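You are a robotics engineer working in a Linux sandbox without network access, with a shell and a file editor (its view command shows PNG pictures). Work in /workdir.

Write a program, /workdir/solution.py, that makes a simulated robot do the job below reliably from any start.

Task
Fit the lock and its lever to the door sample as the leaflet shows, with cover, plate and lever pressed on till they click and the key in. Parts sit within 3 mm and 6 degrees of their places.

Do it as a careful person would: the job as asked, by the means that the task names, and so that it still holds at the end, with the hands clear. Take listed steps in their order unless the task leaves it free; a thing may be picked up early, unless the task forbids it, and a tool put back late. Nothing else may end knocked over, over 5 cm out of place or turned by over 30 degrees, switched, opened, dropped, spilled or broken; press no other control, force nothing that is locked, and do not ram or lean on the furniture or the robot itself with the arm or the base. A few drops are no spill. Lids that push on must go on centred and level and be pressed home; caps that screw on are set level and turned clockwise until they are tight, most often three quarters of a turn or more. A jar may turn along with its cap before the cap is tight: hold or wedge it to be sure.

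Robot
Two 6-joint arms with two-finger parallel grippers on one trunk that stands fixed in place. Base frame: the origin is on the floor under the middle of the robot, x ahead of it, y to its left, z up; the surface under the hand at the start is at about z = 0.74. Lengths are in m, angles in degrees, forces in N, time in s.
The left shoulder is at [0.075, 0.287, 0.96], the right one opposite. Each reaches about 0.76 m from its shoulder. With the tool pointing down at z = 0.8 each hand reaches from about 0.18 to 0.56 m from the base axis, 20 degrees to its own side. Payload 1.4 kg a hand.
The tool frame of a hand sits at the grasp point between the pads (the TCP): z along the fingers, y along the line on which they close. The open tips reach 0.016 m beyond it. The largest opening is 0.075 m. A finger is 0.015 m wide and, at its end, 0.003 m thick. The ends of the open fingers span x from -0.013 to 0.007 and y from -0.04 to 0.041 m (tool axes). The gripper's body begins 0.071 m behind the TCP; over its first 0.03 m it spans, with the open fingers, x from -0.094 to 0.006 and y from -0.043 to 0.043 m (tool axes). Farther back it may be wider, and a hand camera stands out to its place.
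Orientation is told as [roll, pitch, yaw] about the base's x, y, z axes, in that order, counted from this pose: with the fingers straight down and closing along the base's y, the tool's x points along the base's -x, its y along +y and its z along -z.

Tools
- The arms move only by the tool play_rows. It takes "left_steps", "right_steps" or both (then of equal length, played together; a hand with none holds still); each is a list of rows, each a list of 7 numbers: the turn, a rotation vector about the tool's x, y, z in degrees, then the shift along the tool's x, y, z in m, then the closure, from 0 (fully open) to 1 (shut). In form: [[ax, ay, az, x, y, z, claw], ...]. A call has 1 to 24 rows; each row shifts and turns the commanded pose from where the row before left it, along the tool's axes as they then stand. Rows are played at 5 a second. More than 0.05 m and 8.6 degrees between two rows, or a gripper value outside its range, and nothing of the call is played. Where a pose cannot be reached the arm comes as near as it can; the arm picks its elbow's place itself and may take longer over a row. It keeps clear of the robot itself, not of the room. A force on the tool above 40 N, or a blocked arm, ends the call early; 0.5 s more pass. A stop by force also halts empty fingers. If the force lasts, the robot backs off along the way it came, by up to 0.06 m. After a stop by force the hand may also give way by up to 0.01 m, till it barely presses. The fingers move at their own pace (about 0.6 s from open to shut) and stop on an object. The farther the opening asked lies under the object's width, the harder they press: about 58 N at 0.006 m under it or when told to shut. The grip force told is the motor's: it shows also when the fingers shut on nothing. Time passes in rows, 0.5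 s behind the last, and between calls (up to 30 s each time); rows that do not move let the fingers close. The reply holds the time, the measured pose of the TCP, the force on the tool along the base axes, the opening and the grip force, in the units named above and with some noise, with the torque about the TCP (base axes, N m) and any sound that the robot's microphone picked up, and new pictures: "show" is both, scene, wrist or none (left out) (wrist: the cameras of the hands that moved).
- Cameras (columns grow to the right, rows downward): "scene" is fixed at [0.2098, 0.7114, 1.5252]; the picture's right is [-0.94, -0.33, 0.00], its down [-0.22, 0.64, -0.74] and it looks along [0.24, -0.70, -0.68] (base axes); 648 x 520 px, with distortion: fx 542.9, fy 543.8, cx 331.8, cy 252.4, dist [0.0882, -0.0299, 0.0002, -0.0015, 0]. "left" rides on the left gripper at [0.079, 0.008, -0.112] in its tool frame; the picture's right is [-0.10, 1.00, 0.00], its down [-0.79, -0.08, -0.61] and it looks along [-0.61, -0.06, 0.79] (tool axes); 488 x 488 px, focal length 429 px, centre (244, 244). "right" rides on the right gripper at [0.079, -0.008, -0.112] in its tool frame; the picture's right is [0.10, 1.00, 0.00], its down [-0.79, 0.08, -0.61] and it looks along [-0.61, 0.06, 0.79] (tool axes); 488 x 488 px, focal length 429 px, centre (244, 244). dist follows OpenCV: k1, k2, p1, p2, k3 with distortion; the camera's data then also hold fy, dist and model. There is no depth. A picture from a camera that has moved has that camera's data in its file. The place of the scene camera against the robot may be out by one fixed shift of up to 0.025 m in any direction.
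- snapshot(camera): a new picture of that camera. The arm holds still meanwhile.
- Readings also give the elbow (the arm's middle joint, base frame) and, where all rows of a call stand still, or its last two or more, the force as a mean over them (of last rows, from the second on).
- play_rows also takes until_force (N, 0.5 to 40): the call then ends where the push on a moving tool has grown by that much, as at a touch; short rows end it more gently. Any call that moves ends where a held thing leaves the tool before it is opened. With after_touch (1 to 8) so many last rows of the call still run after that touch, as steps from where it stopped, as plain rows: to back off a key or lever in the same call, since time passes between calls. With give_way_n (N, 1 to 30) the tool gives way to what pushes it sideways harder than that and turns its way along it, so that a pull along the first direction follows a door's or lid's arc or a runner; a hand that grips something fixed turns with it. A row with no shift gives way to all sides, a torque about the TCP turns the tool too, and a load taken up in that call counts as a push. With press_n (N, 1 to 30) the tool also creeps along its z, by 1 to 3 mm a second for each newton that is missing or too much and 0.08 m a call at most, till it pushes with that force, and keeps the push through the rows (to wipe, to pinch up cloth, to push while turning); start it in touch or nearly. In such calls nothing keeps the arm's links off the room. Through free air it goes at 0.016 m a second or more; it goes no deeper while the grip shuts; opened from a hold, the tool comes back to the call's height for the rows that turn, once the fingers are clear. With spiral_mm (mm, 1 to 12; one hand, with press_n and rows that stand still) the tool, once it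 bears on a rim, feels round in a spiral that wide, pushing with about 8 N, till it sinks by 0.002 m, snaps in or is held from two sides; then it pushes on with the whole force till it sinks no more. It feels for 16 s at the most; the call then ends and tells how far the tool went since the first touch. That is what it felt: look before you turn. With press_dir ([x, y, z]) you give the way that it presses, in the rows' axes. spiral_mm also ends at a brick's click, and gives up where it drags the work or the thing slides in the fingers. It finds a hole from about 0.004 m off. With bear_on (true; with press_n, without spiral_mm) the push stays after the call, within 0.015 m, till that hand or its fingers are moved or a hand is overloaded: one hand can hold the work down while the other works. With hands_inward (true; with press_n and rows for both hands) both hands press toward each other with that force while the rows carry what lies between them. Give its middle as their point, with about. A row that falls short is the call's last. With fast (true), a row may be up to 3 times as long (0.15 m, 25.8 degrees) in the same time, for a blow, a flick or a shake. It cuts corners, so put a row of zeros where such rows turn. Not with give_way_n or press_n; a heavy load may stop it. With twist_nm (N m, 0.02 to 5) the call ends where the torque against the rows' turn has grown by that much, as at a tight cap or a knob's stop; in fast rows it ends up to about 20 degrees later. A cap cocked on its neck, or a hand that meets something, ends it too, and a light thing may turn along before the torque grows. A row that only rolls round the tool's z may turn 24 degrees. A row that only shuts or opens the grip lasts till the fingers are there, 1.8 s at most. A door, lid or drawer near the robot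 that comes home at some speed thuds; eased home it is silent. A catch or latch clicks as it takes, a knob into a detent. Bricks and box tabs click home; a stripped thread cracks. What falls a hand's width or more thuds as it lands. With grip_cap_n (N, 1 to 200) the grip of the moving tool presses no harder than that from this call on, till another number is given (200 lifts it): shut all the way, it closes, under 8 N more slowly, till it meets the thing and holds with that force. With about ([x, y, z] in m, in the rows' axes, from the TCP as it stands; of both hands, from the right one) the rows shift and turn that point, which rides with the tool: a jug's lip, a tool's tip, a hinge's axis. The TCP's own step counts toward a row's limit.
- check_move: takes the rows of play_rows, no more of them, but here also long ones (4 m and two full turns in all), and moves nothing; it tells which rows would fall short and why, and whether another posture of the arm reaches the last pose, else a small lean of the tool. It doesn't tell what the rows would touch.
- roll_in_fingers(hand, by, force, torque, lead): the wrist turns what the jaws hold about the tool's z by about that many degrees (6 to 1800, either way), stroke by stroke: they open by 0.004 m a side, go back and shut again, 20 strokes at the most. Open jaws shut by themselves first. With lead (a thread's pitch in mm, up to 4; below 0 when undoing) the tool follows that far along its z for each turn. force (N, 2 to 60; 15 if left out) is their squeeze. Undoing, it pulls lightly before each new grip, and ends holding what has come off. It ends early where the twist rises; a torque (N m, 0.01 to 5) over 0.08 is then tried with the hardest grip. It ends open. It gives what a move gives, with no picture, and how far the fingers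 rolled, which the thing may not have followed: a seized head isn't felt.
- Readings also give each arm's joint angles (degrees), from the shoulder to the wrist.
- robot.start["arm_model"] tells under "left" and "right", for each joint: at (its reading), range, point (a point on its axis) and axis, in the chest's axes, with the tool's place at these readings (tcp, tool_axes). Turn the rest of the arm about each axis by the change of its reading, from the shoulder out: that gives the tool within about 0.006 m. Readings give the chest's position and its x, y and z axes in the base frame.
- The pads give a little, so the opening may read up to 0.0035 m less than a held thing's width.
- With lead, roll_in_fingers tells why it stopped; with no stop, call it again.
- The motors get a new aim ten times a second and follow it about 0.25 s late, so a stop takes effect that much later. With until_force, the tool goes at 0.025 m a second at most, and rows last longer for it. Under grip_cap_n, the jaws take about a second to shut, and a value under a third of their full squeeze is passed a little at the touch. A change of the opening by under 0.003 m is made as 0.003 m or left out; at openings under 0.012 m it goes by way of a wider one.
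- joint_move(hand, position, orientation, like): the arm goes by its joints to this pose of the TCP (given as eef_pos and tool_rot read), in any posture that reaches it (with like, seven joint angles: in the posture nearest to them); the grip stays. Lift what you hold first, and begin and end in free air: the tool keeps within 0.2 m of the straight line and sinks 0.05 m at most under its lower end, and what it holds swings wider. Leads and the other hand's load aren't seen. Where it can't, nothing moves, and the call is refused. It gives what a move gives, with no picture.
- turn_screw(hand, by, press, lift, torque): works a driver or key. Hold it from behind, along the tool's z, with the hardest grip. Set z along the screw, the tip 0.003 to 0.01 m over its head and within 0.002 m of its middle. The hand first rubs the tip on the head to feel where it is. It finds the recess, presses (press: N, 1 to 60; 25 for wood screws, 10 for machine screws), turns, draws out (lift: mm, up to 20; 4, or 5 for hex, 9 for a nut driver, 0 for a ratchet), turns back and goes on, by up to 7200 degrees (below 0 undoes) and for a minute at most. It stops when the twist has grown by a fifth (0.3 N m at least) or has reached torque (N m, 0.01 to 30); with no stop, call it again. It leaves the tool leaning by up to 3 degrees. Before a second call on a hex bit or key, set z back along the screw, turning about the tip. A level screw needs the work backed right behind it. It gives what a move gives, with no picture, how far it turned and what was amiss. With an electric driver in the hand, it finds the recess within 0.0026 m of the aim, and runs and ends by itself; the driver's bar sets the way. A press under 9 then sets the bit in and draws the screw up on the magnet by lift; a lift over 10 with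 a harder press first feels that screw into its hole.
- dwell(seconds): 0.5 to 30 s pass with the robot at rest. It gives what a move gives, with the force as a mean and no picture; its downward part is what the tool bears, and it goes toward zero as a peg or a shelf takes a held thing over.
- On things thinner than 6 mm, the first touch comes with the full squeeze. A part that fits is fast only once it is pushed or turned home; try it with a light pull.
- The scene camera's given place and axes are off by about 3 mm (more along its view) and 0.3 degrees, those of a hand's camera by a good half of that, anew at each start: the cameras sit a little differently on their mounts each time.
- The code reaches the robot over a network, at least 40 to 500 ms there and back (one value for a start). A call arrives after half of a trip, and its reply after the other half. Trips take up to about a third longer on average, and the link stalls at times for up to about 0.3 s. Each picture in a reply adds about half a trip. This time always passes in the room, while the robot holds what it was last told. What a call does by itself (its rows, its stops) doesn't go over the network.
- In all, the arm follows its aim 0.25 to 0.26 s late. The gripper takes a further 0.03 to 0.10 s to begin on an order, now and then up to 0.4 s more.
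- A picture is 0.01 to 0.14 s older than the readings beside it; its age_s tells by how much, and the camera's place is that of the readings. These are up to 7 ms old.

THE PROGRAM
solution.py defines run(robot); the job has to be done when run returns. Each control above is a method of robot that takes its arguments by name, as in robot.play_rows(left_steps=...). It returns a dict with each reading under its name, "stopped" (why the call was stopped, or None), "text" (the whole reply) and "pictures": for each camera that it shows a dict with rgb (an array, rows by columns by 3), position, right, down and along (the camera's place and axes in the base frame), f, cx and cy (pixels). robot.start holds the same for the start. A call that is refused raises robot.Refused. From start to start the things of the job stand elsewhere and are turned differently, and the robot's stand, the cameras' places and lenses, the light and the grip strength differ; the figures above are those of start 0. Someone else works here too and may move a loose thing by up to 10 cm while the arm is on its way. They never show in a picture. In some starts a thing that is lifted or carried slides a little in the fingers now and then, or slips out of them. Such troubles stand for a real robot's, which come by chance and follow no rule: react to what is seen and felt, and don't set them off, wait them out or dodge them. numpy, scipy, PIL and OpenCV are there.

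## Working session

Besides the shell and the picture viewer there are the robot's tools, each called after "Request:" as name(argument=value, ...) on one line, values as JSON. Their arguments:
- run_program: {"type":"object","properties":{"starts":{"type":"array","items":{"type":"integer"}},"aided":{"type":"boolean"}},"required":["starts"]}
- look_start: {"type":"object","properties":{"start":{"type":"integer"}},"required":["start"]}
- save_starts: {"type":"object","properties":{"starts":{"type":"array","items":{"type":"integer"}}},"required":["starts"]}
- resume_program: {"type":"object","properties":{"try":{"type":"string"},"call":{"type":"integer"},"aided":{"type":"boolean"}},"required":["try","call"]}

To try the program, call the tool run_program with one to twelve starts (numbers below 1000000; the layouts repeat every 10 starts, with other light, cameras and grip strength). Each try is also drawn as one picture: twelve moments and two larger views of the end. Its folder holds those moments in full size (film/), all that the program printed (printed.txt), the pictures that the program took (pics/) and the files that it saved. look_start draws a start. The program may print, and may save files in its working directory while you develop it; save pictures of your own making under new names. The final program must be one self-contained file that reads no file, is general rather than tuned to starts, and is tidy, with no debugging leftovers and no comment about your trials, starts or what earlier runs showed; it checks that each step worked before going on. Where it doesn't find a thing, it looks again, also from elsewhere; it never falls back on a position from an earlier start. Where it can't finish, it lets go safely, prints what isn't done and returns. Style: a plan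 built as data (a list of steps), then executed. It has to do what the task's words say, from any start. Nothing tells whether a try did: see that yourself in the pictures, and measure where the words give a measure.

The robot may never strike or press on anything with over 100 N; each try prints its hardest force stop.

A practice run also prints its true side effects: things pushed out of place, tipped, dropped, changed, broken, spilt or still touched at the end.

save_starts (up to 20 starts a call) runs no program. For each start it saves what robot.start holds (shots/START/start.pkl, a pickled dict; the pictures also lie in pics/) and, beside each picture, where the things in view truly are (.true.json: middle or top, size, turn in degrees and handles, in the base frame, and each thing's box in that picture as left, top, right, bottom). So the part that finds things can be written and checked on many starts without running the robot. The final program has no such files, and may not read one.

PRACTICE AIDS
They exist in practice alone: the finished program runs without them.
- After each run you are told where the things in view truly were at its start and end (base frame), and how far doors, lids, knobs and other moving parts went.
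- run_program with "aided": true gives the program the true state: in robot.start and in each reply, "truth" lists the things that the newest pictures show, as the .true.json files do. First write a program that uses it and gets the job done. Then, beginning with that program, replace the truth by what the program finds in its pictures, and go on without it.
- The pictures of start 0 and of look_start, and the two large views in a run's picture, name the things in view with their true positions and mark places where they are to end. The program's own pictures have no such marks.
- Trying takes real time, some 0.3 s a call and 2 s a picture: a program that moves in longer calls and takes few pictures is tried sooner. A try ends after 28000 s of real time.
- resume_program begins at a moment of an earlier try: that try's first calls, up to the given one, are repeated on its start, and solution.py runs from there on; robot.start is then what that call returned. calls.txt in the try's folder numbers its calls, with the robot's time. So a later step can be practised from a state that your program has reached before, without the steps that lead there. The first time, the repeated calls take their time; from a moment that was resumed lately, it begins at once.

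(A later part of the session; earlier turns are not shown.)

```bash
cd /workdir && cat src/a_geom.py src/b_shape.py src/c_models.py
```

```text
from functools import lru_cache

import numpy as np
import cv2
from scipy.optimize import least_squares
from scipy.spatial import ConvexHull
from scipy.spatial.transform import Rotation

MM = 0.001
X, Y, Z = np.eye(3)


# ---------------------------------------------------------------- poses

def unit(v):
    v = np.asarray(v, float)
    return v / np.linalg.norm(v, axis=-1, keepdims=True)


def rot(vector):
    """The rotation matrix of a rotation vector in radians."""
    return cv2.Rodrigues(np.asarray(vector, float))[0]


def turn(axis, degrees):
    return rot(np.asarray(axis, float) * np.radians(degrees))


def rotvec(matrix):
    return Rotation.from_matrix(matrix[:3, :3]).as_rotvec()


def pose(place=(0, 0, 0), axes=None):
    result = np.eye(4)
    result[:3, 3] = place
    if axes is not None:
        result[:3, :3] = axes
    return result


def flat(x, y, z, yaw):
    return pose((x, y, z), turn(Z, yaw))


def inv(a):
    return pose(-a[:3, :3].T @ a[:3, 3], a[:3, :3].T)


def carry(a, points):
    return np.asarray(points, float) @ a[:3, :3].T + a[:3, 3]


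def nudge(six):
    """The pose of a small shift (first three) and turn (last three)."""
    return pose(six[:3], rot(six[3:6]))


def six_of(a):
    return np.r_[a[:3, 3], rotvec(a)]


def yaw_of(a):
    return np.degrees(np.arctan2(a[1, 0] - a[0, 1], a[0, 0] + a[1, 1]))


def tilt_of(a):
    return np.degrees(np.arccos(np.clip(a[2, 2], -1, 1)))


def wrap(degrees, period=360.0):
    return (degrees + period / 2) % period - period / 2


def shifted(a, by):
    return pose(a[:3, 3] + by, a[:3, :3])


def apart(a, b):
    """The distance and the angle in degrees between two poses."""
    return np.linalg.norm(a[:3, 3] - b[:3, 3]), np.degrees(np.linalg.norm(rotvec(inv(a) @ b)))


# ---------------------------------------------------------------- shapes

class Shape:
    """A rigid thing as sampled edges, round tubes and convex solids. It is built in millimetres.

    An edge sample holds its place, its direction, the normals of the two faces that meet there
    and a shade: 1 where the inner side of a hole's rim is to be the darker one, else 0.
    """

    def __init__(self):
        self.edges = np.zeros((0, 13))
        self.tubes = []
        self.solids = []
        self.cloud = np.zeros((0, 3))

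    def samples(self, places, directions, first, second, shade=0):
        count = len(places)
        columns = [np.broadcast_to(v, (count, 3)) for v in (np.asarray(places) * MM, directions, first, second)]
        self.edges = np.vstack([self.edges, np.hstack(columns + [np.full((count, 1), shade)])])

    def line(self, a, b, first, second=None, step=3.0, shade=0):
        a, b = np.array(a, float), np.array(b, float)
        count = max(2, int(np.linalg.norm(b - a) / step + 0.37))
        share = (np.arange(count) + 0.75) / (count + 0.5)
        self.samples(a + share[:, None] * (b - a), unit(b - a), first, first if second is None else second, shade)

    def arc(self, centre, radius, face, wall=False, span=(0, 360), step=2.0, shade=0):
        count = max(10, int(np.radians(span[1] - span[0]) * radius / step + 0.37))
        angles = np.radians(span[0] + (np.arange(count) + 0.5) / count * (span[1] - span[0]))
        out = np.c_[np.cos(angles), np.sin(angles), 0 * angles]
        self.samples(centre + radius * out, np.cross(Z, out), face, out if wall else face, shade)

    def rim(self, points, face, step=3.0, shade=0, closed=True):
        """The rim of a hole or mark in a face, counter-clockwise as seen from outside."""
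        for a, b in list(zip(points, points[1:] + points[:1]))[:None if closed else -1]:
            self.line(a, b, face, step=step, shade=shade)

    def keyhole(self, centre, radius, half_width, length, shade=1, step=1.5):
        """The rim of a cylinder's profile: a round end at the centre and a blade toward -y."""
        half = np.arcsin(half_width / radius)
        root = -radius * np.cos(half)
        self.arc(centre, radius, Z, span=(np.degrees(half) - 90, 270 - np.degrees(half)), step=step, shade=shade)
        outline = [(-half_width, root, 0), (-half_width, -length, 0), (half_width, -length, 0), (half_width, root, 0)]
        self.rim([np.add(centre, p) for p in outline], Z, step, shade, closed=False)

    def solid(self, points):
        points = np.array(points, float) * MM
        hull = ConvexHull(points)
        self.solids.append(hull.equations[np.unique(hull.equations.round(6), axis=0, return_index=True)[1]])
        ends = points[hull.simplices], points[np.roll(hull.simplices, 1, axis=1)]
        cloud = np.linspace(*ends, 2 + int(np.ptp(points, axis=0).max() / 0.005)).reshape(-1, 3)
        cells = np.unique(np.round(cloud / 0.006).astype(int) @ (1, 1000, 1000000), return_index=True)[1]
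        self.cloud = np.vstack([self.cloud, points, cloud[cells]])
        self.low, self.high = self.cloud.min(0), self.cloud.max(0)
        self.middle, self.radius = (self.low + self.high) / 2, np.linalg.norm(self.high - self.low) / 2

    def block(self, low, high):
        self.solid([(x, y, z) for x in (low[0], high[0]) for y in (low[1], high[1]) for z in (low[2], high[2])])

    def box(self, low, high, step=3.0, without=()):
        """A box with its edges, but for those that border on the faces named, as '-z'."""
        ends = np.array([low, high], float)
        for k in range(3):
            i, j = (k + 1) % 3, (k + 2) % 3
            for u in (0, 1):
                for v in (0, 1):
                    if "-+"[u] + "xyz"[i] in without or "-+"[v] + "xyz"[j] in without:
                        continue
                    a, b = ends.copy()
                    a[i] = b[i] = ends[u, i]
                    a[j] = b[j] = ends[v, j]
                    self.line(a, b, np.eye(3)[i] * (2 * u - 1), np.eye(3)[j] * (2 * v - 1), step)
        self.block(low, high)

    def rod(self, a, b, radius, step=2.0, outline=True):
        a, b = np.array(a, float), np.array(b, float)
        axis = unit(b - a)
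        u = unit(np.cross(axis, Y if abs(axis[1]) < 0.9 else X))
        angles = np.arange(20)[:, None] * np.pi / 10
        ring = radius * (np.cos(angles) * u + np.sin(angles) * np.cross(axis, u))
        self.solid(np.vstack([a + ring, b + ring]))
        if outline:
            count = max(2, int(np.linalg.norm(b - a) / step + 0.37))
            share = (np.arange(count)[:, None] + 0.75) / (count + 0.5)
            self.tubes.append(((a + share * (b - a)) * MM, axis, radius * MM))

    def disc(self, radius, low, high, step=2.5):
        self.arc((0, 0, high), radius, Z, wall=True, step=step)
        self.arc((0, 0, low), radius, -Z, wall=True, step=step)
        self.rod((0, 0, low), (0, 0, high), radius)

    def seen_from(self, eye):
        """Places, directions and shades of the edges and outlines that face the eye."""
        sight = unit(eye - self.edges[:, :3])
        facing = np.maximum((sight * self.edges[:, 6:9]).sum(1), (sight * self.edges[:, 9:12]).sum(1))
        parts = [self.edges[facing > 0.03][:, [0, 1, 2, 3, 4, 5, 12]]]
        for middles, axis, radius in self.tubes:
            across = eye - middles[0]
            across = across - axis * (across @ axis)
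            ratio = radius / np.linalg.norm(across)
            if ratio < 0.9:
                for side in (-1, 1):
                    out = ratio * unit(across) + side * np.sqrt(1 - ratio ** 2) * np.cross(axis, unit(across))
                    parts.append(np.c_[middles + radius * out, np.tile(np.r_[axis, 0], (len(middles), 1))])
        return np.vstack(parts)

    def hides(self, points, eye, grow=-0.15 * MM):
        """Which of the points lie behind or in this shape, as seen from the eye."""
        hidden = np.zeros(len(points), bool)
        for planes in self.solids:
            at_point = points @ planes[:, :3].T + planes[:, 3] - grow
            at_eye = planes[:, :3] @ eye + planes[:, 3] - grow
            with np.errstate(divide="ignore", invalid="ignore"):
                share = at_point / (at_point - at_eye)
            enters = np.where((at_point > 0) & (at_eye <= 0), share, 0).max(1)
            leaves = np.where((at_point <= 0) & (at_eye > 0), share, 1).min(1)
            hidden |= ~((at_point > 0) & (at_eye > 0)).any(1) & (enters < leaves)
        return hidden

    def distance(self, points, limit):
        """How far the nearest of the points is from this shape, or the limit if that is less."""
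        near = points[((points > self.low - limit) & (points < self.high + limit)).all(1)]
        if not len(near):
            return limit
        return min(limit, *((near @ planes[:, :3].T + planes[:, 3]).max(1).min() for planes in self.solids))


def gap(first, first_place, second, second_place, limit=0.03):
    """The room between two shapes, up to a limit; below 0 where they overlap."""
    between = inv(first_place) @ second_place
    if np.linalg.norm(carry(between, second.middle) - first.middle) > first.radius + second.radius + limit:
        return limit
    room = first.distance(carry(between, second.cloud), limit)
    return min(room, second.distance(carry(inv(between), first.cloud), limit))


# ---------------------------------------------------------------- the things of the job
# All share the axes of the door sample: x into the door from its edge, y from the keyhole
# toward the spindle, z up.

def door_shape():
    """Origin: the middle of the spindle hole in the upper face."""
    s = Shape()
    s.box((-55.1, -169, -39.6), (94, 109.9, 0), step=6)
    s.arc((0, 0, 0), 7.7, Z, shade=1, step=1.5)
    for x in (-19, 19):
        s.arc((x, 0, 0), 3.55, Z, shade=1, step=1.5)
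    s.keyhole((0, -72, 0), 9, 5.5, 25)
    s.rim([(-55.1, 88.5, -30.4), (-55.1, -148.5, -30.4), (-55.1, -148.5, -9.2), (-55.1, 88.5, -9.2)], -X, 6)
    return s


def stand_shape():
    """The blocks and the base plate under the door sample, in the door's frame."""
    s = Shape()
    s.block((-60, -192, -66), (99, 133, -58))
    s.block((-55, -169, -58), (94, 110, -40))
    return s


def rest_shape():
    """The lock's rest, in the frame of the lock that lies on it."""
    s = Shape()
    s.block((-47, -120, -31), (25, 60, -7.3))
    return s


def mortise_shape():
    """The mouth of the empty mortise, in the door's frame."""
    s = Shape()
    s.rim([(-51.9, 53.1, -12.2), (-51.9, 53.1, -27.4), (-51.9, -113.1, -27.4), (-51.9, -113.1, -12.2)],
          -X, 4, shade=1, closed=False)
    return s


def door_with_mortise():
    s = door_shape()
    s.edges = np.vstack([s.edges, mortise_shape().edges])
    s.solids.pop()
    s.block((-51.9, -169, -39.6), (94, 109.9, 0))
    s.block((-55.1, -169, -9.2), (-51.9, 109.9, 0))
    s.block((-55.1, -169, -39.6), (-51.9, 109.9, -30.4))
    return s


def lock_shape():
    """Origin: the middle of the square hole, halfway through the case."""
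    s = Shape()
    s.box((-55, -147.5, -9.8), (-52, 87.5, 9.8), step=5)
    s.box((-52, -112.3, -7), (24.7, 52.3, 7), step=4, without=("-x",))
    s.keyhole((0, -72, 7), 8.9, 5.4, 24.9)
    s.arc((0, 0, 7), 10.6, Z)
    s.rim([(-4.2, -4.2, 7), (4.2, -4.2, 7), (4.2, 4.2, 7), (-4.2, 4.2, 7)], Z, 2, shade=1)
    s.rim([(-55.2, -59, -4.5), (-55.2, -94, -4.5), (-55.2, -94, 4.5), (-55.2, -59, 4.5)], -X, 2.5)
    s.block((-66, 9, -6), (-55, 38, 6))
    angles = np.arange(10)[:, None] * np.pi / 5
    out = np.cos(angles) * Y + np.sin(angles) * Z
    for y in (73.7, -133.7):
        s.samples((-55.1, y, 0) + 2.8 * out, np.cross(-X, out), -X, -X, shade=1)
    return s


def holder_shape():
    """Origin: the middle of the upper face."""
    s = Shape()
    s.box((-70, -100, -29.5), (69.5, 99.7, 0), step=5)
    s.keyhole((-40, 25, 0), 9.1, 5.6, 25.2)
    return s


def cylinder_shape():
    """Origin: the mouth of the keyway."""
    s = Shape()
    outline = [(-5, -6.9), (-5, -21.5), (-2, -24.5), (2, -24.5), (5, -21.5), (5, -6.9)]
    sides = list(zip(outline, outline[1:]))
    normals = [unit((b[1] - a[1], a[0] - b[0], 0)) for a, b in sides]
    for z, face in ((0, Z), (-65.4, -Z)):
        s.arc((0, 0, z), 8.5, face, wall=True, span=(-54, 234), step=1.5)
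        for (a, b), normal in zip(sides, normals):
            s.line((*a, z), (*b, z), face, normal, 1.5)
    for corner, first, second in zip(outline, normals[:1] + normals, normals + normals[-1:]):
        s.line((*corner, -65.4), (*corner, 0), first, second, 4)
    s.rod((0, 0, -65.4), (0, 0, 0), 8.5, step=3)
    s.solid([(*corner, z) for corner in outline for z in (0, -65.4)])
    s.rim([(-2.1, -5.3, 0), (2.1, -5.3, 0), (2.1, 5.3, 0), (-2.1, 5.3, 0)], Z, 1.5)
    cam = [(-6.9, -28.8), (-16, -28.8), (-16, -37.6), (-6.9, -37.6)]
    for side in (-1, 1):
        s.rim([(5.05 * side, y, z) for y, z in cam[::side]], side * X, 1.5, shade=1)
    return s


def spindle_shape():
    """Origin: the middle of the upper end."""
    s = Shape()
    s.box((-4, -4, -90.3), (4, 4, -1.7), step=2.5, without=("-z", "+z"))
    for end, shoulder, face in ((0, -1.7, Z), (-92, -90.3, -Z)):
        for k in range(4):
            out, along = turn(Z, 90 * k)[:, :2].T
            s.line(4 * (out - along) + shoulder * Z, 4 * (out + along) + shoulder * Z, out, unit(out + face), 1.5)
            s.line(2.6 * (out - along) + end * Z, 2.6 * (out + along) + end * Z, face, unit(out + face), 1.5)
    return s


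def rose_shape():
    """Origin: the middle of the upper face."""
    s = Shape()
    s.disc(24.9, -7.8, 0)
    s.arc((0, 0, 0), 6.2, Z, step=1.5)
    for x in (-19, 19):
        s.rod((x, 0, -17), (x, 0, -7.8), 3, step=1.2)
    return s


def cover_shape():
    """Origin: the middle of the upper face."""
    s = Shape()
    s.disc(27, -8.9, 0)
    s.arc((0, 0, 0), 6.3, Z, shade=1, step=1.3)
    return s


def plate_shape():
    """Origin: the middle of the upper face."""
    s = Shape()
    s.disc(27, -8.9, 0)
    s.keyhole((0, 8.1, 0), 9, 5.5, 25.2)
    return s


def lever_shape():
    """Origin: the mouth of the socket."""
    s = Shape()
    s.arc((0, 0, 0), 9.45, -Z, wall=True, step=1.5)
    s.rod((0, 0, 0), (0, 0, 37), 9.45)
    s.rod((14, 0, 50.5), (121, 0, 50.5), 9.45, step=3)
    s.rod((1, 0, 39), (12, 0, 49.5), 9.45, outline=False)
    return s


def key_shape():
    """Origin: the middle of the head's upper edge."""
    s = Shape()
    s.box((-2.6, -12.3, -22.5), (2.6, 12.3, -0.2), step=1.5)
    s.box((-1.2, -4.5, -54), (1.2, 4.5, -27), step=2, without=("-z", "+z"))
    return s


def finger_shape(opening):
    """The fingers and the gripper's body in the tool frame, with edges near the tips."""
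    s = Shape()
    for side in (-1, 1):
        def at(x, out, z):
            return x, side * (opening / MM / 2 + out), z
        s.line(at(7.05, 3.05, 13.2), at(7.05, 6.7, -7.3), X, step=1.5)
        s.line(at(7.3, 7.75, -13.3), at(7.3, 15.7, -32.3), X, step=1.5)
        s.line(at(6, 0.6, 16.1), at(6, 2.0, 16.1), X, step=0.5)
        s.line(at(3, 0, 14.45), at(-2, 0, 14.45), -side * Y, step=1.2)
        s.line(at(-9, 0, 10.2), at(-36.2, 1.2, -21.3), -side * Y, step=3)
        waist = [at(-26, 0, -10), at(7, 0, -10), at(-26, 3, -10), at(7, 7.3, -10)]
        s.solid(waist + [at(7, 0, 16), at(-5, 0, 15), at(7, 2.6, 16), at(-5, 2.6, 15)])
        s.solid(waist + [at(7, 22, -47), at(7, 24, -66), at(7, 0, -66), at(-76, 0, -66), at(-76, 24, -66)])
        s.solid([at(x, out, z) for out in (0, 24) for x, z in ((-55, -48), (-94, -60), (-94, -72), (-55, -72))])
    s.block((-94, -43, -101), (9, 43, -64))
    return s


@lru_cache(maxsize=64)
def hand_shape(opening):
    """The gripper with its camera and wrist, in the tool frame."""
    s = finger_shape(opening)
    s.block((-9, -25, -146), (56, 25, -122))
    s.block((56, -32, -146), (102, 32, -97))
    s.rod((-44, 0, -200), (-44, 0, -101), 33, outline=False)
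    return s


@lru_cache(maxsize=64)
def forearm_shape():
    """Origin: the wrist's pitch joint; z runs toward the elbow."""
    s = Shape()
    s.rod((0, 0, -35), (0, 0, 250), 40, outline=False)
    return s
```

```bash
cd /workdir && cat src/d_vision.py src/e_belief.py src/f_eyes.py
```

```text
# ---------------------------------------------------------------- pictures

class Picture:
    """A hand camera's picture with its edge strengths and the shapes that block part of it."""

    def __init__(self, data):
        self.rgb = data["rgb"]
        self.focal = data["f"]
        self.centre = np.array([data["cx"], data["cy"]]) - 0.5
        self.size = np.array(self.rgb.shape[1::-1])
        self.blockers = []
        self.smooth = cv2.GaussianBlur(self.rgb.astype(np.float32), (0, 0), 0.7)
        self.level = cv2.GaussianBlur(self.smooth.mean(2), (0, 0), 4) + 25
        dx, dy = (cv2.Sobel(self.smooth, -1, *k, scale=1 / 8) / self.level[..., None] for k in ((1, 0), (0, 1)))
        self.slopes = dx, dy
        self.faint = max(0.012, 1.6 * np.median(np.sqrt((dx * dx + dy * dy).sum(2))[:170]))
        self.fields = {}
        red, green, blue = np.log(cv2.GaussianBlur(self.smooth, (0, 0), 1) + 8).transpose(2, 0, 1)
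        warmth, yellow = red - blue, 1.5 * green - 0.5 * red - blue
        brass = (yellow > np.clip(np.median(yellow[:170]), 0.1, 0.22) + 0.15) & (self.level > 55)
        self.paints = {"grey": (warmth < np.clip(np.median(warmth[:170]), 0.27, 0.48) - 0.12) & (self.level > 70),
                       "brass": cv2.dilate(brass.astype(np.uint8), np.ones((5, 5), np.uint8)) > 0,
                       "any": np.ones(warmth.shape, bool)}

    def at(self, values, pixels):
        """The values under these pixels, with 0 outside the picture."""
        whole = np.clip(pixels + 0.5, 0, self.size - 1).astype(np.int32)
        return values[whole[..., 1], whole[..., 0]] * (np.abs(whole - pixels).max(-1) < 1)

    def pixels(self, points):
        return self.centre + self.focal * points[..., :2] / np.maximum(points[..., 2:], 0.01)

    def field(self, blur):
        """Per pixel: the edges' doubled direction and the way in which it gets brighter, both bounded."""
        if blur not in self.fields:
            dx, dy = self.slopes
            power = (dx * dx + dy * dy).sum(2) + (2 * self.faint) ** 2
            rise = 1 / np.sqrt(3 * (power + (4 * self.faint) ** 2))
            planes = [(dx * dx - dy * dy).sum(2) / power, 2 * (dx * dy).sum(2) / power,
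                      dx.sum(2) * rise, dy.sum(2) * rise]
            self.fields[blur] = cv2.GaussianBlur(np.dstack(planes).astype(np.float32), (0, 0), blur)
        return self.fields[blur]

    def unblocked(self, points, blockers=()):
        """Which points, given in the camera's frame, are in the picture and not behind something."""
        pixels = self.pixels(points)
        free = (points[:, 2] > 0.03) & (pixels > 3).all(1) & (pixels < self.size - 4).all(1)
        for shape, place, grow in [*self.blockers, *blockers]:
            back = inv(place)
            free[free] = ~shape.hides(carry(back, points[free]), back[:3, 3], grow)
        return free

    def project(self, shape, place, blockers=(), clip=True):
        """Points, pixels, edge normals and shades of a shape that stands at `place` in the camera's frame."""
        eye = inv(place)[:3, 3]
        edges = shape.seen_from(eye)
        total = ~shape.hides(edges[:, :3], eye)
        edges = edges[total]
        if clip:
            edges = edges[self.unblocked(carry(place, edges[:, :3]), blockers)]
        pixels = self.pixels(carry(place, edges[:, :3]))
        along = unit(self.pixels(carry(place, edges[:, :3] + 1e-4 * edges[:, 3:6])) - pixels + 1e-12)
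        return edges[:, :3], pixels, np.c_[along[:, 1], -along[:, 0]], edges[:, 6]

    def crossings(self, pixels, normals, shades, reach, most=5):
        """Offsets and strengths of the strongest edges that lie across each normal, within reach."""
        steps = np.arange(-reach - 1, reach + 1.01, 0.5)
        along = np.c_[-normals[:, 1], normals[:, 0]]
        profile = 0
        for k in (-1.5, 0, 1.5):
            grid = ((pixels + k * along)[:, None] + steps[None, :, None] * normals[:, None]).astype(np.float32)
            profile = profile + cv2.remap(self.smooth, grid, None, cv2.INTER_CUBIC, borderMode=cv2.BORDER_REPLICATE)
        level = self.level[pixels[:, 1].astype(int), pixels[:, 0].astype(int)]
        slope = (profile[:, 2:] - profile[:, :-2]) / (3 * level[:, None, None])
        size = np.linalg.norm(slope, axis=2)
        before, here, after = size[:, :-2], size[:, 1:-1], size[:, 2:]
        peak = (here > after) & (here >= before) & ~((shades[:, None] > 0) & (slope[:, 1:-1].sum(2) > 0))
        offsets = steps[2:-2] + 0.25 * (before - after) / np.minimum(before - 2 * here + after, -1e-9)
        order = np.argsort(-here * peak, axis=1)[:, :most]
        here, peak, offsets = (np.take_along_axis(v, order, 1) for v in (here, peak, offsets))
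        strength = peak * here ** 2 / (here ** 2 + (1.5 * self.faint) ** 2) * (0.75 + 0.25 * here / (here + 0.1))
        return np.where(peak, offsets, 0), strength


class Fit:
    """Where a shape stands in a camera's frame, how well its edges agree, and what they tell."""

    def __init__(self, place, matches=(), shades=(), information=np.zeros((6, 6)), pull=np.zeros(6)):
        self.place, self.count = place, len(matches)
        self.quality = np.mean(matches) if self.count else 0.0
        holes = np.compress(shades, matches)
        self.holes = holes.mean() if len(holes) >= 10 else None
        temper = np.linalg.inv(np.eye(6) + information @ spread(0.12, 0.06))
        self.information, self.pull = temper @ information, temper @ pull

    def good(self, quality=0.42, count=30):
        return self.quality >= quality and self.count >= count

    def __repr__(self):
        return "%.2f/%d" % (self.quality, self.count) + ("" if self.holes is None else "/%.2f" % self.holes)


def pixel_slopes(picture, place, points, normals):
    """How far each edge point moves along its normal as the shape shifts and turns in its own frame."""
    seen = carry(place, points)
    pull = picture.focal / seen[:, 2:] * np.c_[normals, -(normals * seen[:, :2]).sum(1) / seen[:, 2]]
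    pull = pull @ place[:3, :3]
    return np.c_[pull, np.cross(points, pull)]


def refine(picture, shape, start, expected, stiffness, blockers=(), reach=6.0):
    """Draws a shape onto the picture's edges, first loosely, then tightly, held by a prior pose."""
    place = start
    for reach, widths in ((reach, np.geomspace(reach / 2, 1.0, 6)), (3.0, (1.0, 0.8, 0.6, 0.5, 0.5))):
        points, pixels, normals, shades = picture.project(shape, place, blockers)
        if len(points) < 8:
            return Fit(place)
        offsets, strength = picture.crossings(pixels, normals, shades, reach)
        for width in widths:
            misses = offsets - ((picture.pixels(carry(place, points)) - pixels) * normals).sum(1)[:, None]
            likely = strength * np.exp(-0.5 * (misses / width) ** 2)
            share = likely / (likely.sum(1, keepdims=True) + 0.12)
            slopes = pixel_slopes(picture, place, points, normals)
            scale = 1 / (2.0 * width) ** 2
            information = scale * (slopes.T * share.sum(1)) @ slopes
            pull = scale * slopes.T @ (share * misses).sum(1) - stiffness @ six_of(inv(expected) @ place)
            place = place @ nudge(np.linalg.solve(information + stiffness, pull))
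    matches = (strength * np.exp(-0.5 * (misses / 0.7) ** 2)).max(1)
    return Fit(place, matches, shades, information, stiffness @ six_of(inv(expected) @ place))


def spread(shift_mm, turn_degrees):
    """The covariance of a pose with these standard deviations along and about its axes."""
    return np.diag(np.r_[np.broadcast_to(shift_mm, 3) * MM, np.radians(np.broadcast_to(turn_degrees, 3))] ** 2)


def agreement(picture, blur, pixels, normals, shades, free):
    """The mean agreement of edge samples with the picture, for many placings at once."""
    columns, rows = (np.clip(pixels[..., k] + 0.5, 0, picture.size[k] - 1).astype(np.int32) for k in (0, 1))
    nx, ny = normals[..., 0], normals[..., 1]
    weights = np.stack([nx * nx - ny * ny, 2 * nx * ny, -1.5 * nx * shades, -1.5 * ny * shades], -1)
    values = np.einsum("...k,...k->...", picture.field(blur)[rows, columns], weights.astype(np.float32))
    visible = picture.at(free, pixels)
    return (values * visible).sum(-1) / np.maximum(visible.sum(-1), 0.7 * len(shades))


def fit_near(picture, shape, expected, covariance, blockers=(), tries=4):
    """The best fit of a shape near an expected pose. Starts are drawn from the pose's covariance."""
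    stiffness = np.linalg.inv(covariance)
    points, pixels, normals, shades = picture.project(shape, expected, blockers)
    if len(points) < 8:
        return Fit(expected)
    slopes = pixel_slopes(picture, expected, points, normals)
    reach = np.sqrt(np.mean(np.einsum("ij,jk,ik->i", slopes, covariance, slopes)))
    starts = [expected]
    if reach > 1.5:
        keep = slice(None, None, max(1, len(points) // 110))
        random = np.random.default_rng(0)
        root = np.linalg.cholesky(covariance)
        draws, free = np.zeros((1, 6)), np.ones(picture.size[::-1], bool)
        for size, blur in ((1.2, 3.0), (0.5, 2.0), (0.25, 1.2), (0.12, 1.2)):
            draws = np.repeat(draws, 900 // len(draws), 0)
            draws = draws + size * random.normal(size=draws.shape)
            moves = draws @ root.T
            moved = points[keep] @ Rotation.from_rotvec(moves[:, 3:]).as_matrix().transpose(0, 2, 1) + moves[:, None, :3]
            score = agreement(picture, blur, picture.pixels(carry(expected, moved)), normals[keep], shades[keep], free)
            draws = draws[np.argsort(0.001 * (draws ** 2).sum(1) - score)[:15]]
        starts += [expected @ nudge(root @ draw) for draw in draws[:tries - 1]]
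    fits = [refine(picture, shape, start, expected, stiffness, blockers, np.clip(2 * reach, 3, 7) if k == 0 else 4.0)
            for k, start in enumerate(starts)]

    def merit(fit):
        off = six_of(inv(expected) @ fit.place)
        return fit.quality * min(1, fit.count / (0.8 * len(points))) - 0.002 * off @ stiffness @ off
    return max(fits, key=merit)


def sweep(picture, camera, kind, area, most=4):
    """Likely poses on the table of a kind of thing, anywhere in the area (x0, x1, y0, y1)."""
    rows, columns = np.mgrid[0:picture.size[1]:4, 0:picture.size[0]:4] + 2.0
    rays = np.c_[(np.c_[columns.ravel(), rows.ravel()] - picture.centre) / picture.focal, np.ones(rows.size)]
    free = picture.unblocked(0.2 * rays).reshape(rows.shape).repeat(4, 0).repeat(4, 1)
    back = inv(camera)
    tile = 20 * kind.step
    grid = np.stack(np.meshgrid(*[(np.arange(20) - 9.5) * kind.step] * 2, [0.0]), -1).reshape(-1, 3)
    found = []
    for x in np.arange(area[0] + tile / 2, area[1] + tile / 2, tile):
        for y in np.arange(area[2] + tile / 2, area[3] + tile / 2, tile):
            probes = carry(back, grid[:, None] + carry(kind.resting, kind.probes) + (x, y, 0))
            fitting = picture.at(picture.paints[kind.paint] & free, picture.pixels(probes)).mean(1) >= 0.7
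            if not fitting.any():
                continue
            offsets = grid[fitting]
            blur = float(np.clip(np.round(kind.step * picture.focal / probes[..., 2].mean() * 1.2) / 2, 1, 4))
            for yaw in kind.yaws:
                place = flat(x, y, 0, yaw) @ kind.resting
                points, _, normals, shades = picture.project(kind.shape, back @ place, clip=False)
                keep = slice(None, None, max(1, len(points) // 70))
                seen = carry(back @ place, points[keep])[None] + (offsets @ back[:3, :3].T)[:, None]
                score = agreement(picture, blur, picture.pixels(seen), normals[keep], shades[keep], free)
                found.append((score.max() * np.sqrt(blur), shifted(place, offsets[score.argmax()])))
    found.sort(key=lambda entry: -entry[0])
    best = []
    for _, place in found[:60]:
        if len(best) < most and all(np.dot(apart(place, other), (100, 0.05)) > 1.2 for other in best):
            best.append(place)
    return best


# ---------------------------------------------------------------- arms and beliefs

HANDS = ("left", "right")
TABLE = 0.74


def read_pose(reply, hand):
    axes = Rotation.from_euler("xyz", reply[hand + "_tool_rot"], degrees=True).as_matrix()
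    return pose(reply[hand + "_eef_pos"], axes @ np.diag([-1.0, 1, -1]))


def camera_pose(data):
    return pose(data["position"], Rotation.from_matrix(np.c_[data["right"], data["down"], data["along"]]).as_matrix())


class Chain:
    """An arm's geometry: a swivel, three parallel joints, and two wrist joints whose axes meet."""

    def __init__(self, start, hand):
        model, moving = start["arm_model"][hand], [0, 1, 3, 4, 5, 6]
        at, points, axes = (np.array(model[key], float)[moving] for key in ("at", "point", "axis"))
        self.limits = np.array(model["range"], float)[moving]
        self.limits[0] = np.sort(-axes[0, 2] * self.limits[0])
        self.base = start["chest position"] + np.r_[points[0, :2], points[1, 2]]
        self.shoulder = np.linalg.norm(points[1, :2] - points[0, :2])
        wrist = points[4] + axes[4] * ((points[5] - points[4]) @ axes[4])
        self.lengths = np.linalg.norm(np.diff([*points[1:4], wrist], axis=0), axis=1)
        forearm = (points[3] - points[2]) @ turn(Z, axes[0, 2] * at[0])
        self.bend = np.degrees(np.arctan2(forearm[0], forearm[2])) - at[1] - at[2]
        self.tip = np.array(model["tool_axes"]) @ (model["tcp"] - wrist)

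    def links(self, q):
        """The tool's pose, and for each joint a point on its axis and that axis."""
        swivel = turn(Z, -q[0])
        angles = np.radians(np.cumsum(q[1:4]) + (0, self.bend, 0))
        steps = self.lengths[:, None] * (np.sin(angles)[:, None] * swivel[:, 0] + np.cos(angles)[:, None] * Z)
        points = self.base + np.cumsum([0 * Z, self.shoulder * swivel[:, 0], *steps, 0 * Z], axis=0)
        pitched = swivel @ rot(Y * angles[2])
        axes = pitched @ turn(X, 90 - q[4]) @ turn(Z, -q[5])
        lines = np.array([-Z, *[swivel[:, 1]] * 3, -pitched[:, 0], -axes[:, 2]])
        return pose(points[5] + axes @ self.tip, axes), points, lines

    def tool(self, q):
        return self.links(q)[0]

    def slopes(self, q):
        """How the tool shifts and turns in its own frame per radian of each joint."""
        tool, points, lines = self.links(q)
        return np.c_[np.cross(lines, tool[:3, 3] - points) @ tool[:3, :3], lines @ tool[:3, :3]].T

    def joints(self, tool):
        """The joint angles for a tool pose. Out of reach, the elbow's angle lies below its range."""
        wrist = tool[:3, 3] - tool[:3, :3] @ self.tip - self.base
        swivel = -np.degrees(np.arctan2(wrist[1], wrist[0]))
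        axes = turn(Z, swivel) @ tool[:3, :3]
        pitch = np.arctan2(axes[0, 2], axes[2, 2]) % (2 * np.pi)
        out = np.hypot(*wrist[:2]) - self.shoulder - self.lengths[2] * np.sin(pitch)
        up = wrist[2] - self.lengths[2] * np.cos(pitch)
        upper, lower = self.lengths[:2]
        cosine = (out ** 2 + up ** 2 - upper ** 2 - lower ** 2) / (2 * upper * lower)
        elbow = np.arccos(np.clip(cosine, -1, 1)) - 10 * max(cosine - 1, 0) - (cosine > 1)
        lift = np.arctan2(out, up) - np.arctan2(lower * np.sin(elbow), upper + lower * np.cos(elbow))
        side, roll = np.arcsin(np.clip(-axes[1, 2], -1, 1)), np.arctan2(axes[1, 0], axes[1, 1])
        q = np.degrees([0, lift, elbow, pitch - lift - elbow, -side, -roll])
        return q + (swivel, 0, -self.bend, self.bend, 90, 0)

    def margin(self, q):
        """Degrees left to the nearest joint limit; a nearly straight elbow counts as one."""
        return min((q - self.limits[:, 0]).min(), (self.limits[:, 1] - q).min(), (q[2] + self.bend - 22) / 2)


def adjoint(a):
    """Carries a small shift and turn from the frame `a` to the frame that it is given in."""
    result = np.kron(np.eye(2), a[:3, :3])
    result[:3, 3:] = np.cross(a[:3, 3], a[:3, :3].T).T
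    return result


class Belief:
    """A Kalman filter over the arms' errors and a tree of poses: cameras and things hang on parents.

    Each arm has a lasting error per joint and a passing one, which fades as the arm moves.
    """

    LASTING = np.radians([1.0, 1.5, 1.5, 2.5, 2.5, 2.5])
    PASSING = np.radians([0.08, 0.08, 0.1, 0.15, 0.15, 0.15])

    def __init__(self, start):
        self.chains = {hand: Chain(start, hand) for hand in HANDS}
        self.q, self.errors, self.mounts, self.parent, self.local, self.slot = {}, {}, {}, {}, {}, {}
        self.cov = np.zeros((0, 0))
        for hand in HANDS:
            self.q[hand] = self.chains[hand].joints(read_pose(start, hand))
            self.errors[hand] = np.zeros(12)
            self.extend(hand, np.diag(np.r_[self.LASTING, self.PASSING] ** 2))
            self.mounts[hand] = inv(read_pose(start, hand)) @ camera_pose(start["pictures"][hand])
            self.put(hand + " camera", hand, self.mounts[hand], spread((1.6, 1.6, 3), 0.2))

    def extend(self, name, cov):
        self.slot[name] = slice(len(self.cov), len(self.cov) + len(cov))
        self.cov = np.pad(self.cov, (0, len(cov)))
        self.cov[self.slot[name], self.slot[name]] = cov

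    def put(self, name, parent, local, cov):
        """Forgets what was known of a thing and sets it anew."""
        if name not in self.slot:
            self.extend(name, cov)
        rows = self.slot[name]
        self.cov[rows], self.cov[:, rows] = 0, 0
        self.cov[rows, rows] = cov
        self.parent[name], self.local[name] = parent, local

    def loosen(self, name, cov):
        self.cov[self.slot[name], self.slot[name]] += cov

    def hang(self, name, parent):
        """Gives a thing another parent where it stands."""
        self.local[name], slopes = self.between(parent, name)
        change = np.eye(len(self.cov))
        change[self.slot[name]] = slopes
        self.cov = change @ self.cov @ change.T
        self.parent[name] = parent

    def moved(self, hand, read):
        """Takes in a new reading of the tool's pose."""
        q = self.chains[hand].joints(read)
        way = np.abs(q - self.q[hand]).max()
        keep = np.exp(-np.sqrt(way / 25)) if way > 0.15 else 1.0
        scale = np.ones(len(self.cov))
        scale[self.slot[hand]][6:] = keep
        self.cov *= np.outer(scale, scale)
        self.loosen(hand, np.diag(np.r_[self.PASSING ** 2 * way / 1000, self.PASSING ** 2 * (1 - keep ** 2)]))
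        self.errors[hand][6:] *= keep
        self.q[hand] = q

    def offsets(self, hand):
        """True less read joint angles, in degrees."""
        return np.degrees(self.errors[hand][:6] + self.errors[hand][6:])

    def place(self, name):
        if name in HANDS:
            return self.chains[name].tool(self.q[name] + self.offsets(name))
        return np.eye(4) if name == "room" else self.place(self.parent[name]) @ self.local[name]

    def slopes(self, name):
        result = np.zeros((6, len(self.cov)))
        if name in HANDS:
            result[:, self.slot[name]] = np.tile(self.chains[name].slopes(self.q[name] + self.offsets(name)), 2)
        elif name != "room":
            result = adjoint(inv(self.local[name])) @ self.slopes(self.parent[name])
            result[:, self.slot[name]] += np.eye(6)
        return result

    def between(self, frame, name):
        """A thing's pose in another's frame, and its slopes with respect to the filter's state."""
        place = inv(self.place(frame)) @ self.place(name)
        return place, self.slopes(name) - adjoint(inv(place)) @ self.slopes(frame)

    def expect(self, frame, name):
        place, slopes = self.between(frame, name)
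        return place, slopes @ self.cov @ slopes.T

    def learn(self, frame, name, place, information, pull=np.zeros(6)):
        """Takes in a measured pose of a thing in a frame; `pull` is the evidence's slope at that pose."""
        total = np.zeros(len(self.cov))
        for _ in range(3):
            now, slopes = self.between(frame, name)
            gain = self.cov @ slopes.T @ np.linalg.inv(np.eye(6) + information @ slopes @ self.cov @ slopes.T)
            step = gain @ (pull + information @ (six_of(inv(now) @ place) + slopes @ total)) - total
            total += step
            for key, rows in self.slot.items():
                if key in HANDS:
                    self.errors[key] += step[rows]
                else:
                    self.local[key] = self.local[key] @ nudge(step[rows])
        self.cov -= gain @ information @ slopes @ self.cov
        self.cov = (self.cov + self.cov.T) / 2

    def surprise(self, frame, name, fit):
        """The squared number of standard deviations by which a fit departs from what was expected."""
        now, cov = self.expect(frame, name)
        pull = fit.pull + fit.information @ six_of(inv(now) @ fit.place)
        information = fit.information + np.linalg.inv(spread(300, 100))
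        return pull @ np.linalg.solve(information + information @ cov @ information, pull)


# ---------------------------------------------------------------- finding and following things

class Kind:
    """A thing that rests on the table: its shape and height, and how it is looked for."""

    def __init__(self, shape, height, yaws=(0,), step=0.002, paint="any", probes=((0, 0, 0),), least=(0.6, 90)):
        self.shape, self.resting, self.yaws, self.step = shape, pose(height * MM * Z), yaws, step
        self.paint, self.probes, self.least = paint, np.array(probes) * MM, least


def kinds():
    ring = [(21, 0, 0), (0, 21, 0), (-21, 0, 0), (0, -21, 0)]
    return {
        "door": Kind(door_with_mortise(), 65.5, range(-20, 21, 4), 0.004, least=(0.6, 250)),
        "holder": Kind(holder_shape(), 30, range(-48, 49, 4), 0.004, least=(0.62, 150)),
        "lock": Kind(lock_shape(), 31, range(-48, 49, 4), 0.004, "grey", [(-10, -35, 7)], (0.62, 220)),
        "cylinder": Kind(cylinder_shape(), 68, range(0, 360, 20), 0.002, "brass", [(0, 0, -5), (0, 0, -30)], (0.56, 100)),
        "plate": Kind(plate_shape(), 8.9, range(0, 360, 20), 0.002, "grey", ring, (0.7, 110)),
        "cover": Kind(cover_shape(), 8.9, (0,), 0.002, "grey", ring, (0.74, 90)),
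    }


BENCH = (0.16, 0.78, -0.64, 0.64)


class Eyes:
    """Fits the things' shapes to the hand cameras' pictures and keeps the belief up to date."""

    def __init__(self, start):
        self.belief = Belief(start)
        self.kinds = kinds()
        self.shapes = {}
        self.opening = {hand: start[hand + "_gripper_width"] for hand in HANDS}
        self.belief.put("table", "room", pose(TABLE * Z), spread((0, 0, 3), (0.05, 0.05, 0)))

    def open_picture(self, hand, data):
        picture = Picture(data)
        picture.hand, picture.camera = hand, hand + " camera"
        picture.read = camera_pose(data) @ inv(self.belief.mounts[hand])
        picture.blockers = [(finger_shape(self.opening[hand]), inv(self.belief.local[picture.camera]), 1.5 * MM)]
        self.belief.moved(hand, picture.read)
        return picture

    def blockers(self, picture, name):
        back = inv(self.belief.place(picture.camera))
        other = HANDS[picture.hand == "left"]
        found = [(shape, back @ self.belief.place(key), -0.6 * MM) for key, shape in self.shapes.items() if key != name]
        return found + [(hand_shape(round(self.opening[other] / 0.002) * 0.002), back @ self.belief.place(other), 2 * MM)]

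    def see_fingers(self, picture):
        """Learns from the fingers' edges how the camera sits on its hand."""
        shape = finger_shape(self.opening[picture.hand])
        shape.solids = []
        blockers, picture.blockers = picture.blockers, []
        expected, cov = self.belief.expect(picture.camera, picture.hand)
        fit = fit_near(picture, shape, expected, 2 * cov + spread(0.3, 0.05), tries=8)
        picture.blockers = blockers
        if fit.good(0.68):
            self.belief.learn(picture.camera, picture.hand, fit.place, fit.information, fit.pull)
        return fit

    def see(self, picture, name, doubt=spread(0.5, 0.3), quality=0.42, count=30):
        """Fits a thing near where it is believed to be. Gives the fit, or None if it isn't seen there."""
        expected, cov = self.belief.expect(picture.camera, name)
        shape, blockers = self.shapes[name], self.blockers(picture, name)
        if len(picture.project(shape, expected, blockers)[0]) < 0.8 * count:
            return None
        fit = fit_near(picture, shape, expected, 2 * cov + doubt, blockers)
        surprise = self.belief.surprise(picture.camera, name, fit)
        note(picture, name, fit, surprise)
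        if not fit.good(quality, count):
            return None
        if surprise > 30:
            self.belief.loosen(name, doubt)
        self.belief.learn(picture.camera, name, fit.place, fit.information, fit.pull)
        return fit

    def candidates(self, picture, name, area=BENCH):
        """Fits of a thing at the likeliest places on the table, best first."""
        kind = self.kinds[name]
        table, cov = self.belief.expect(picture.camera, "table")
        found = []
        for place in sweep(picture, inv(table), kind, area):
            spin = 0.5 * (kind.yaws[1] - kind.yaws[0]) if len(kind.yaws) > 1 else 0.1
            slopes = adjoint(inv(place))
            slopes[[0, 1, 5]] = 0
            doubt = slopes @ cov @ slopes.T + spread((kind.step / MM, kind.step / MM, 1), (0.3, 0.3, spin))
            doubt += np.linalg.norm(doubt[2, 2]) * np.diag([0.5, 0.5, 0, 0, 0, 0])
            found.append(fit_near(picture, kind.shape, table @ place, doubt, self.blockers(picture, name)))
        found.sort(key=lambda fit: -fit.quality * min(1, fit.count / 80))
        if found and found[0].good(0.35):
            doubt = spread(1.5, (1, 1, spin / 2) if kind.step > 0.003 else (0.2, 0.2, spin / 2))
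            again = fit_near(picture, kind.shape, found[0].place, doubt, self.blockers(picture, name), tries=6)
            if again.quality > found[0].quality + 0.02:
                found[0] = again
        return found

    def convincing(self, name, fit):
        holes = name == "cylinder" or (fit.holes or 0) > 0.66
        return fit.good(*self.kinds[name].least) and holes

    def add(self, name, shape, parent, local, cov):
        self.belief.put(name, parent, local, cov)
        self.shapes[name] = shape

    def settle(self, picture, name, fit):
        """Takes a fit as the first sight of a thing that rests on the table."""
        kind = self.kinds[name]
        place = self.belief.between("table", picture.camera)[0] @ fit.place
        resting = flat(*place[:2, 3], 0, yaw_of(place)) @ kind.resting
        self.add(name, kind.shape, "table", resting, spread((40, 40, 1.5 if name == "door" else 0.4), (0.1, 0.1, 5)))
        self.belief.learn(picture.camera, name, fit.place, fit.information, fit.pull)


def note(*what):
    pass
```

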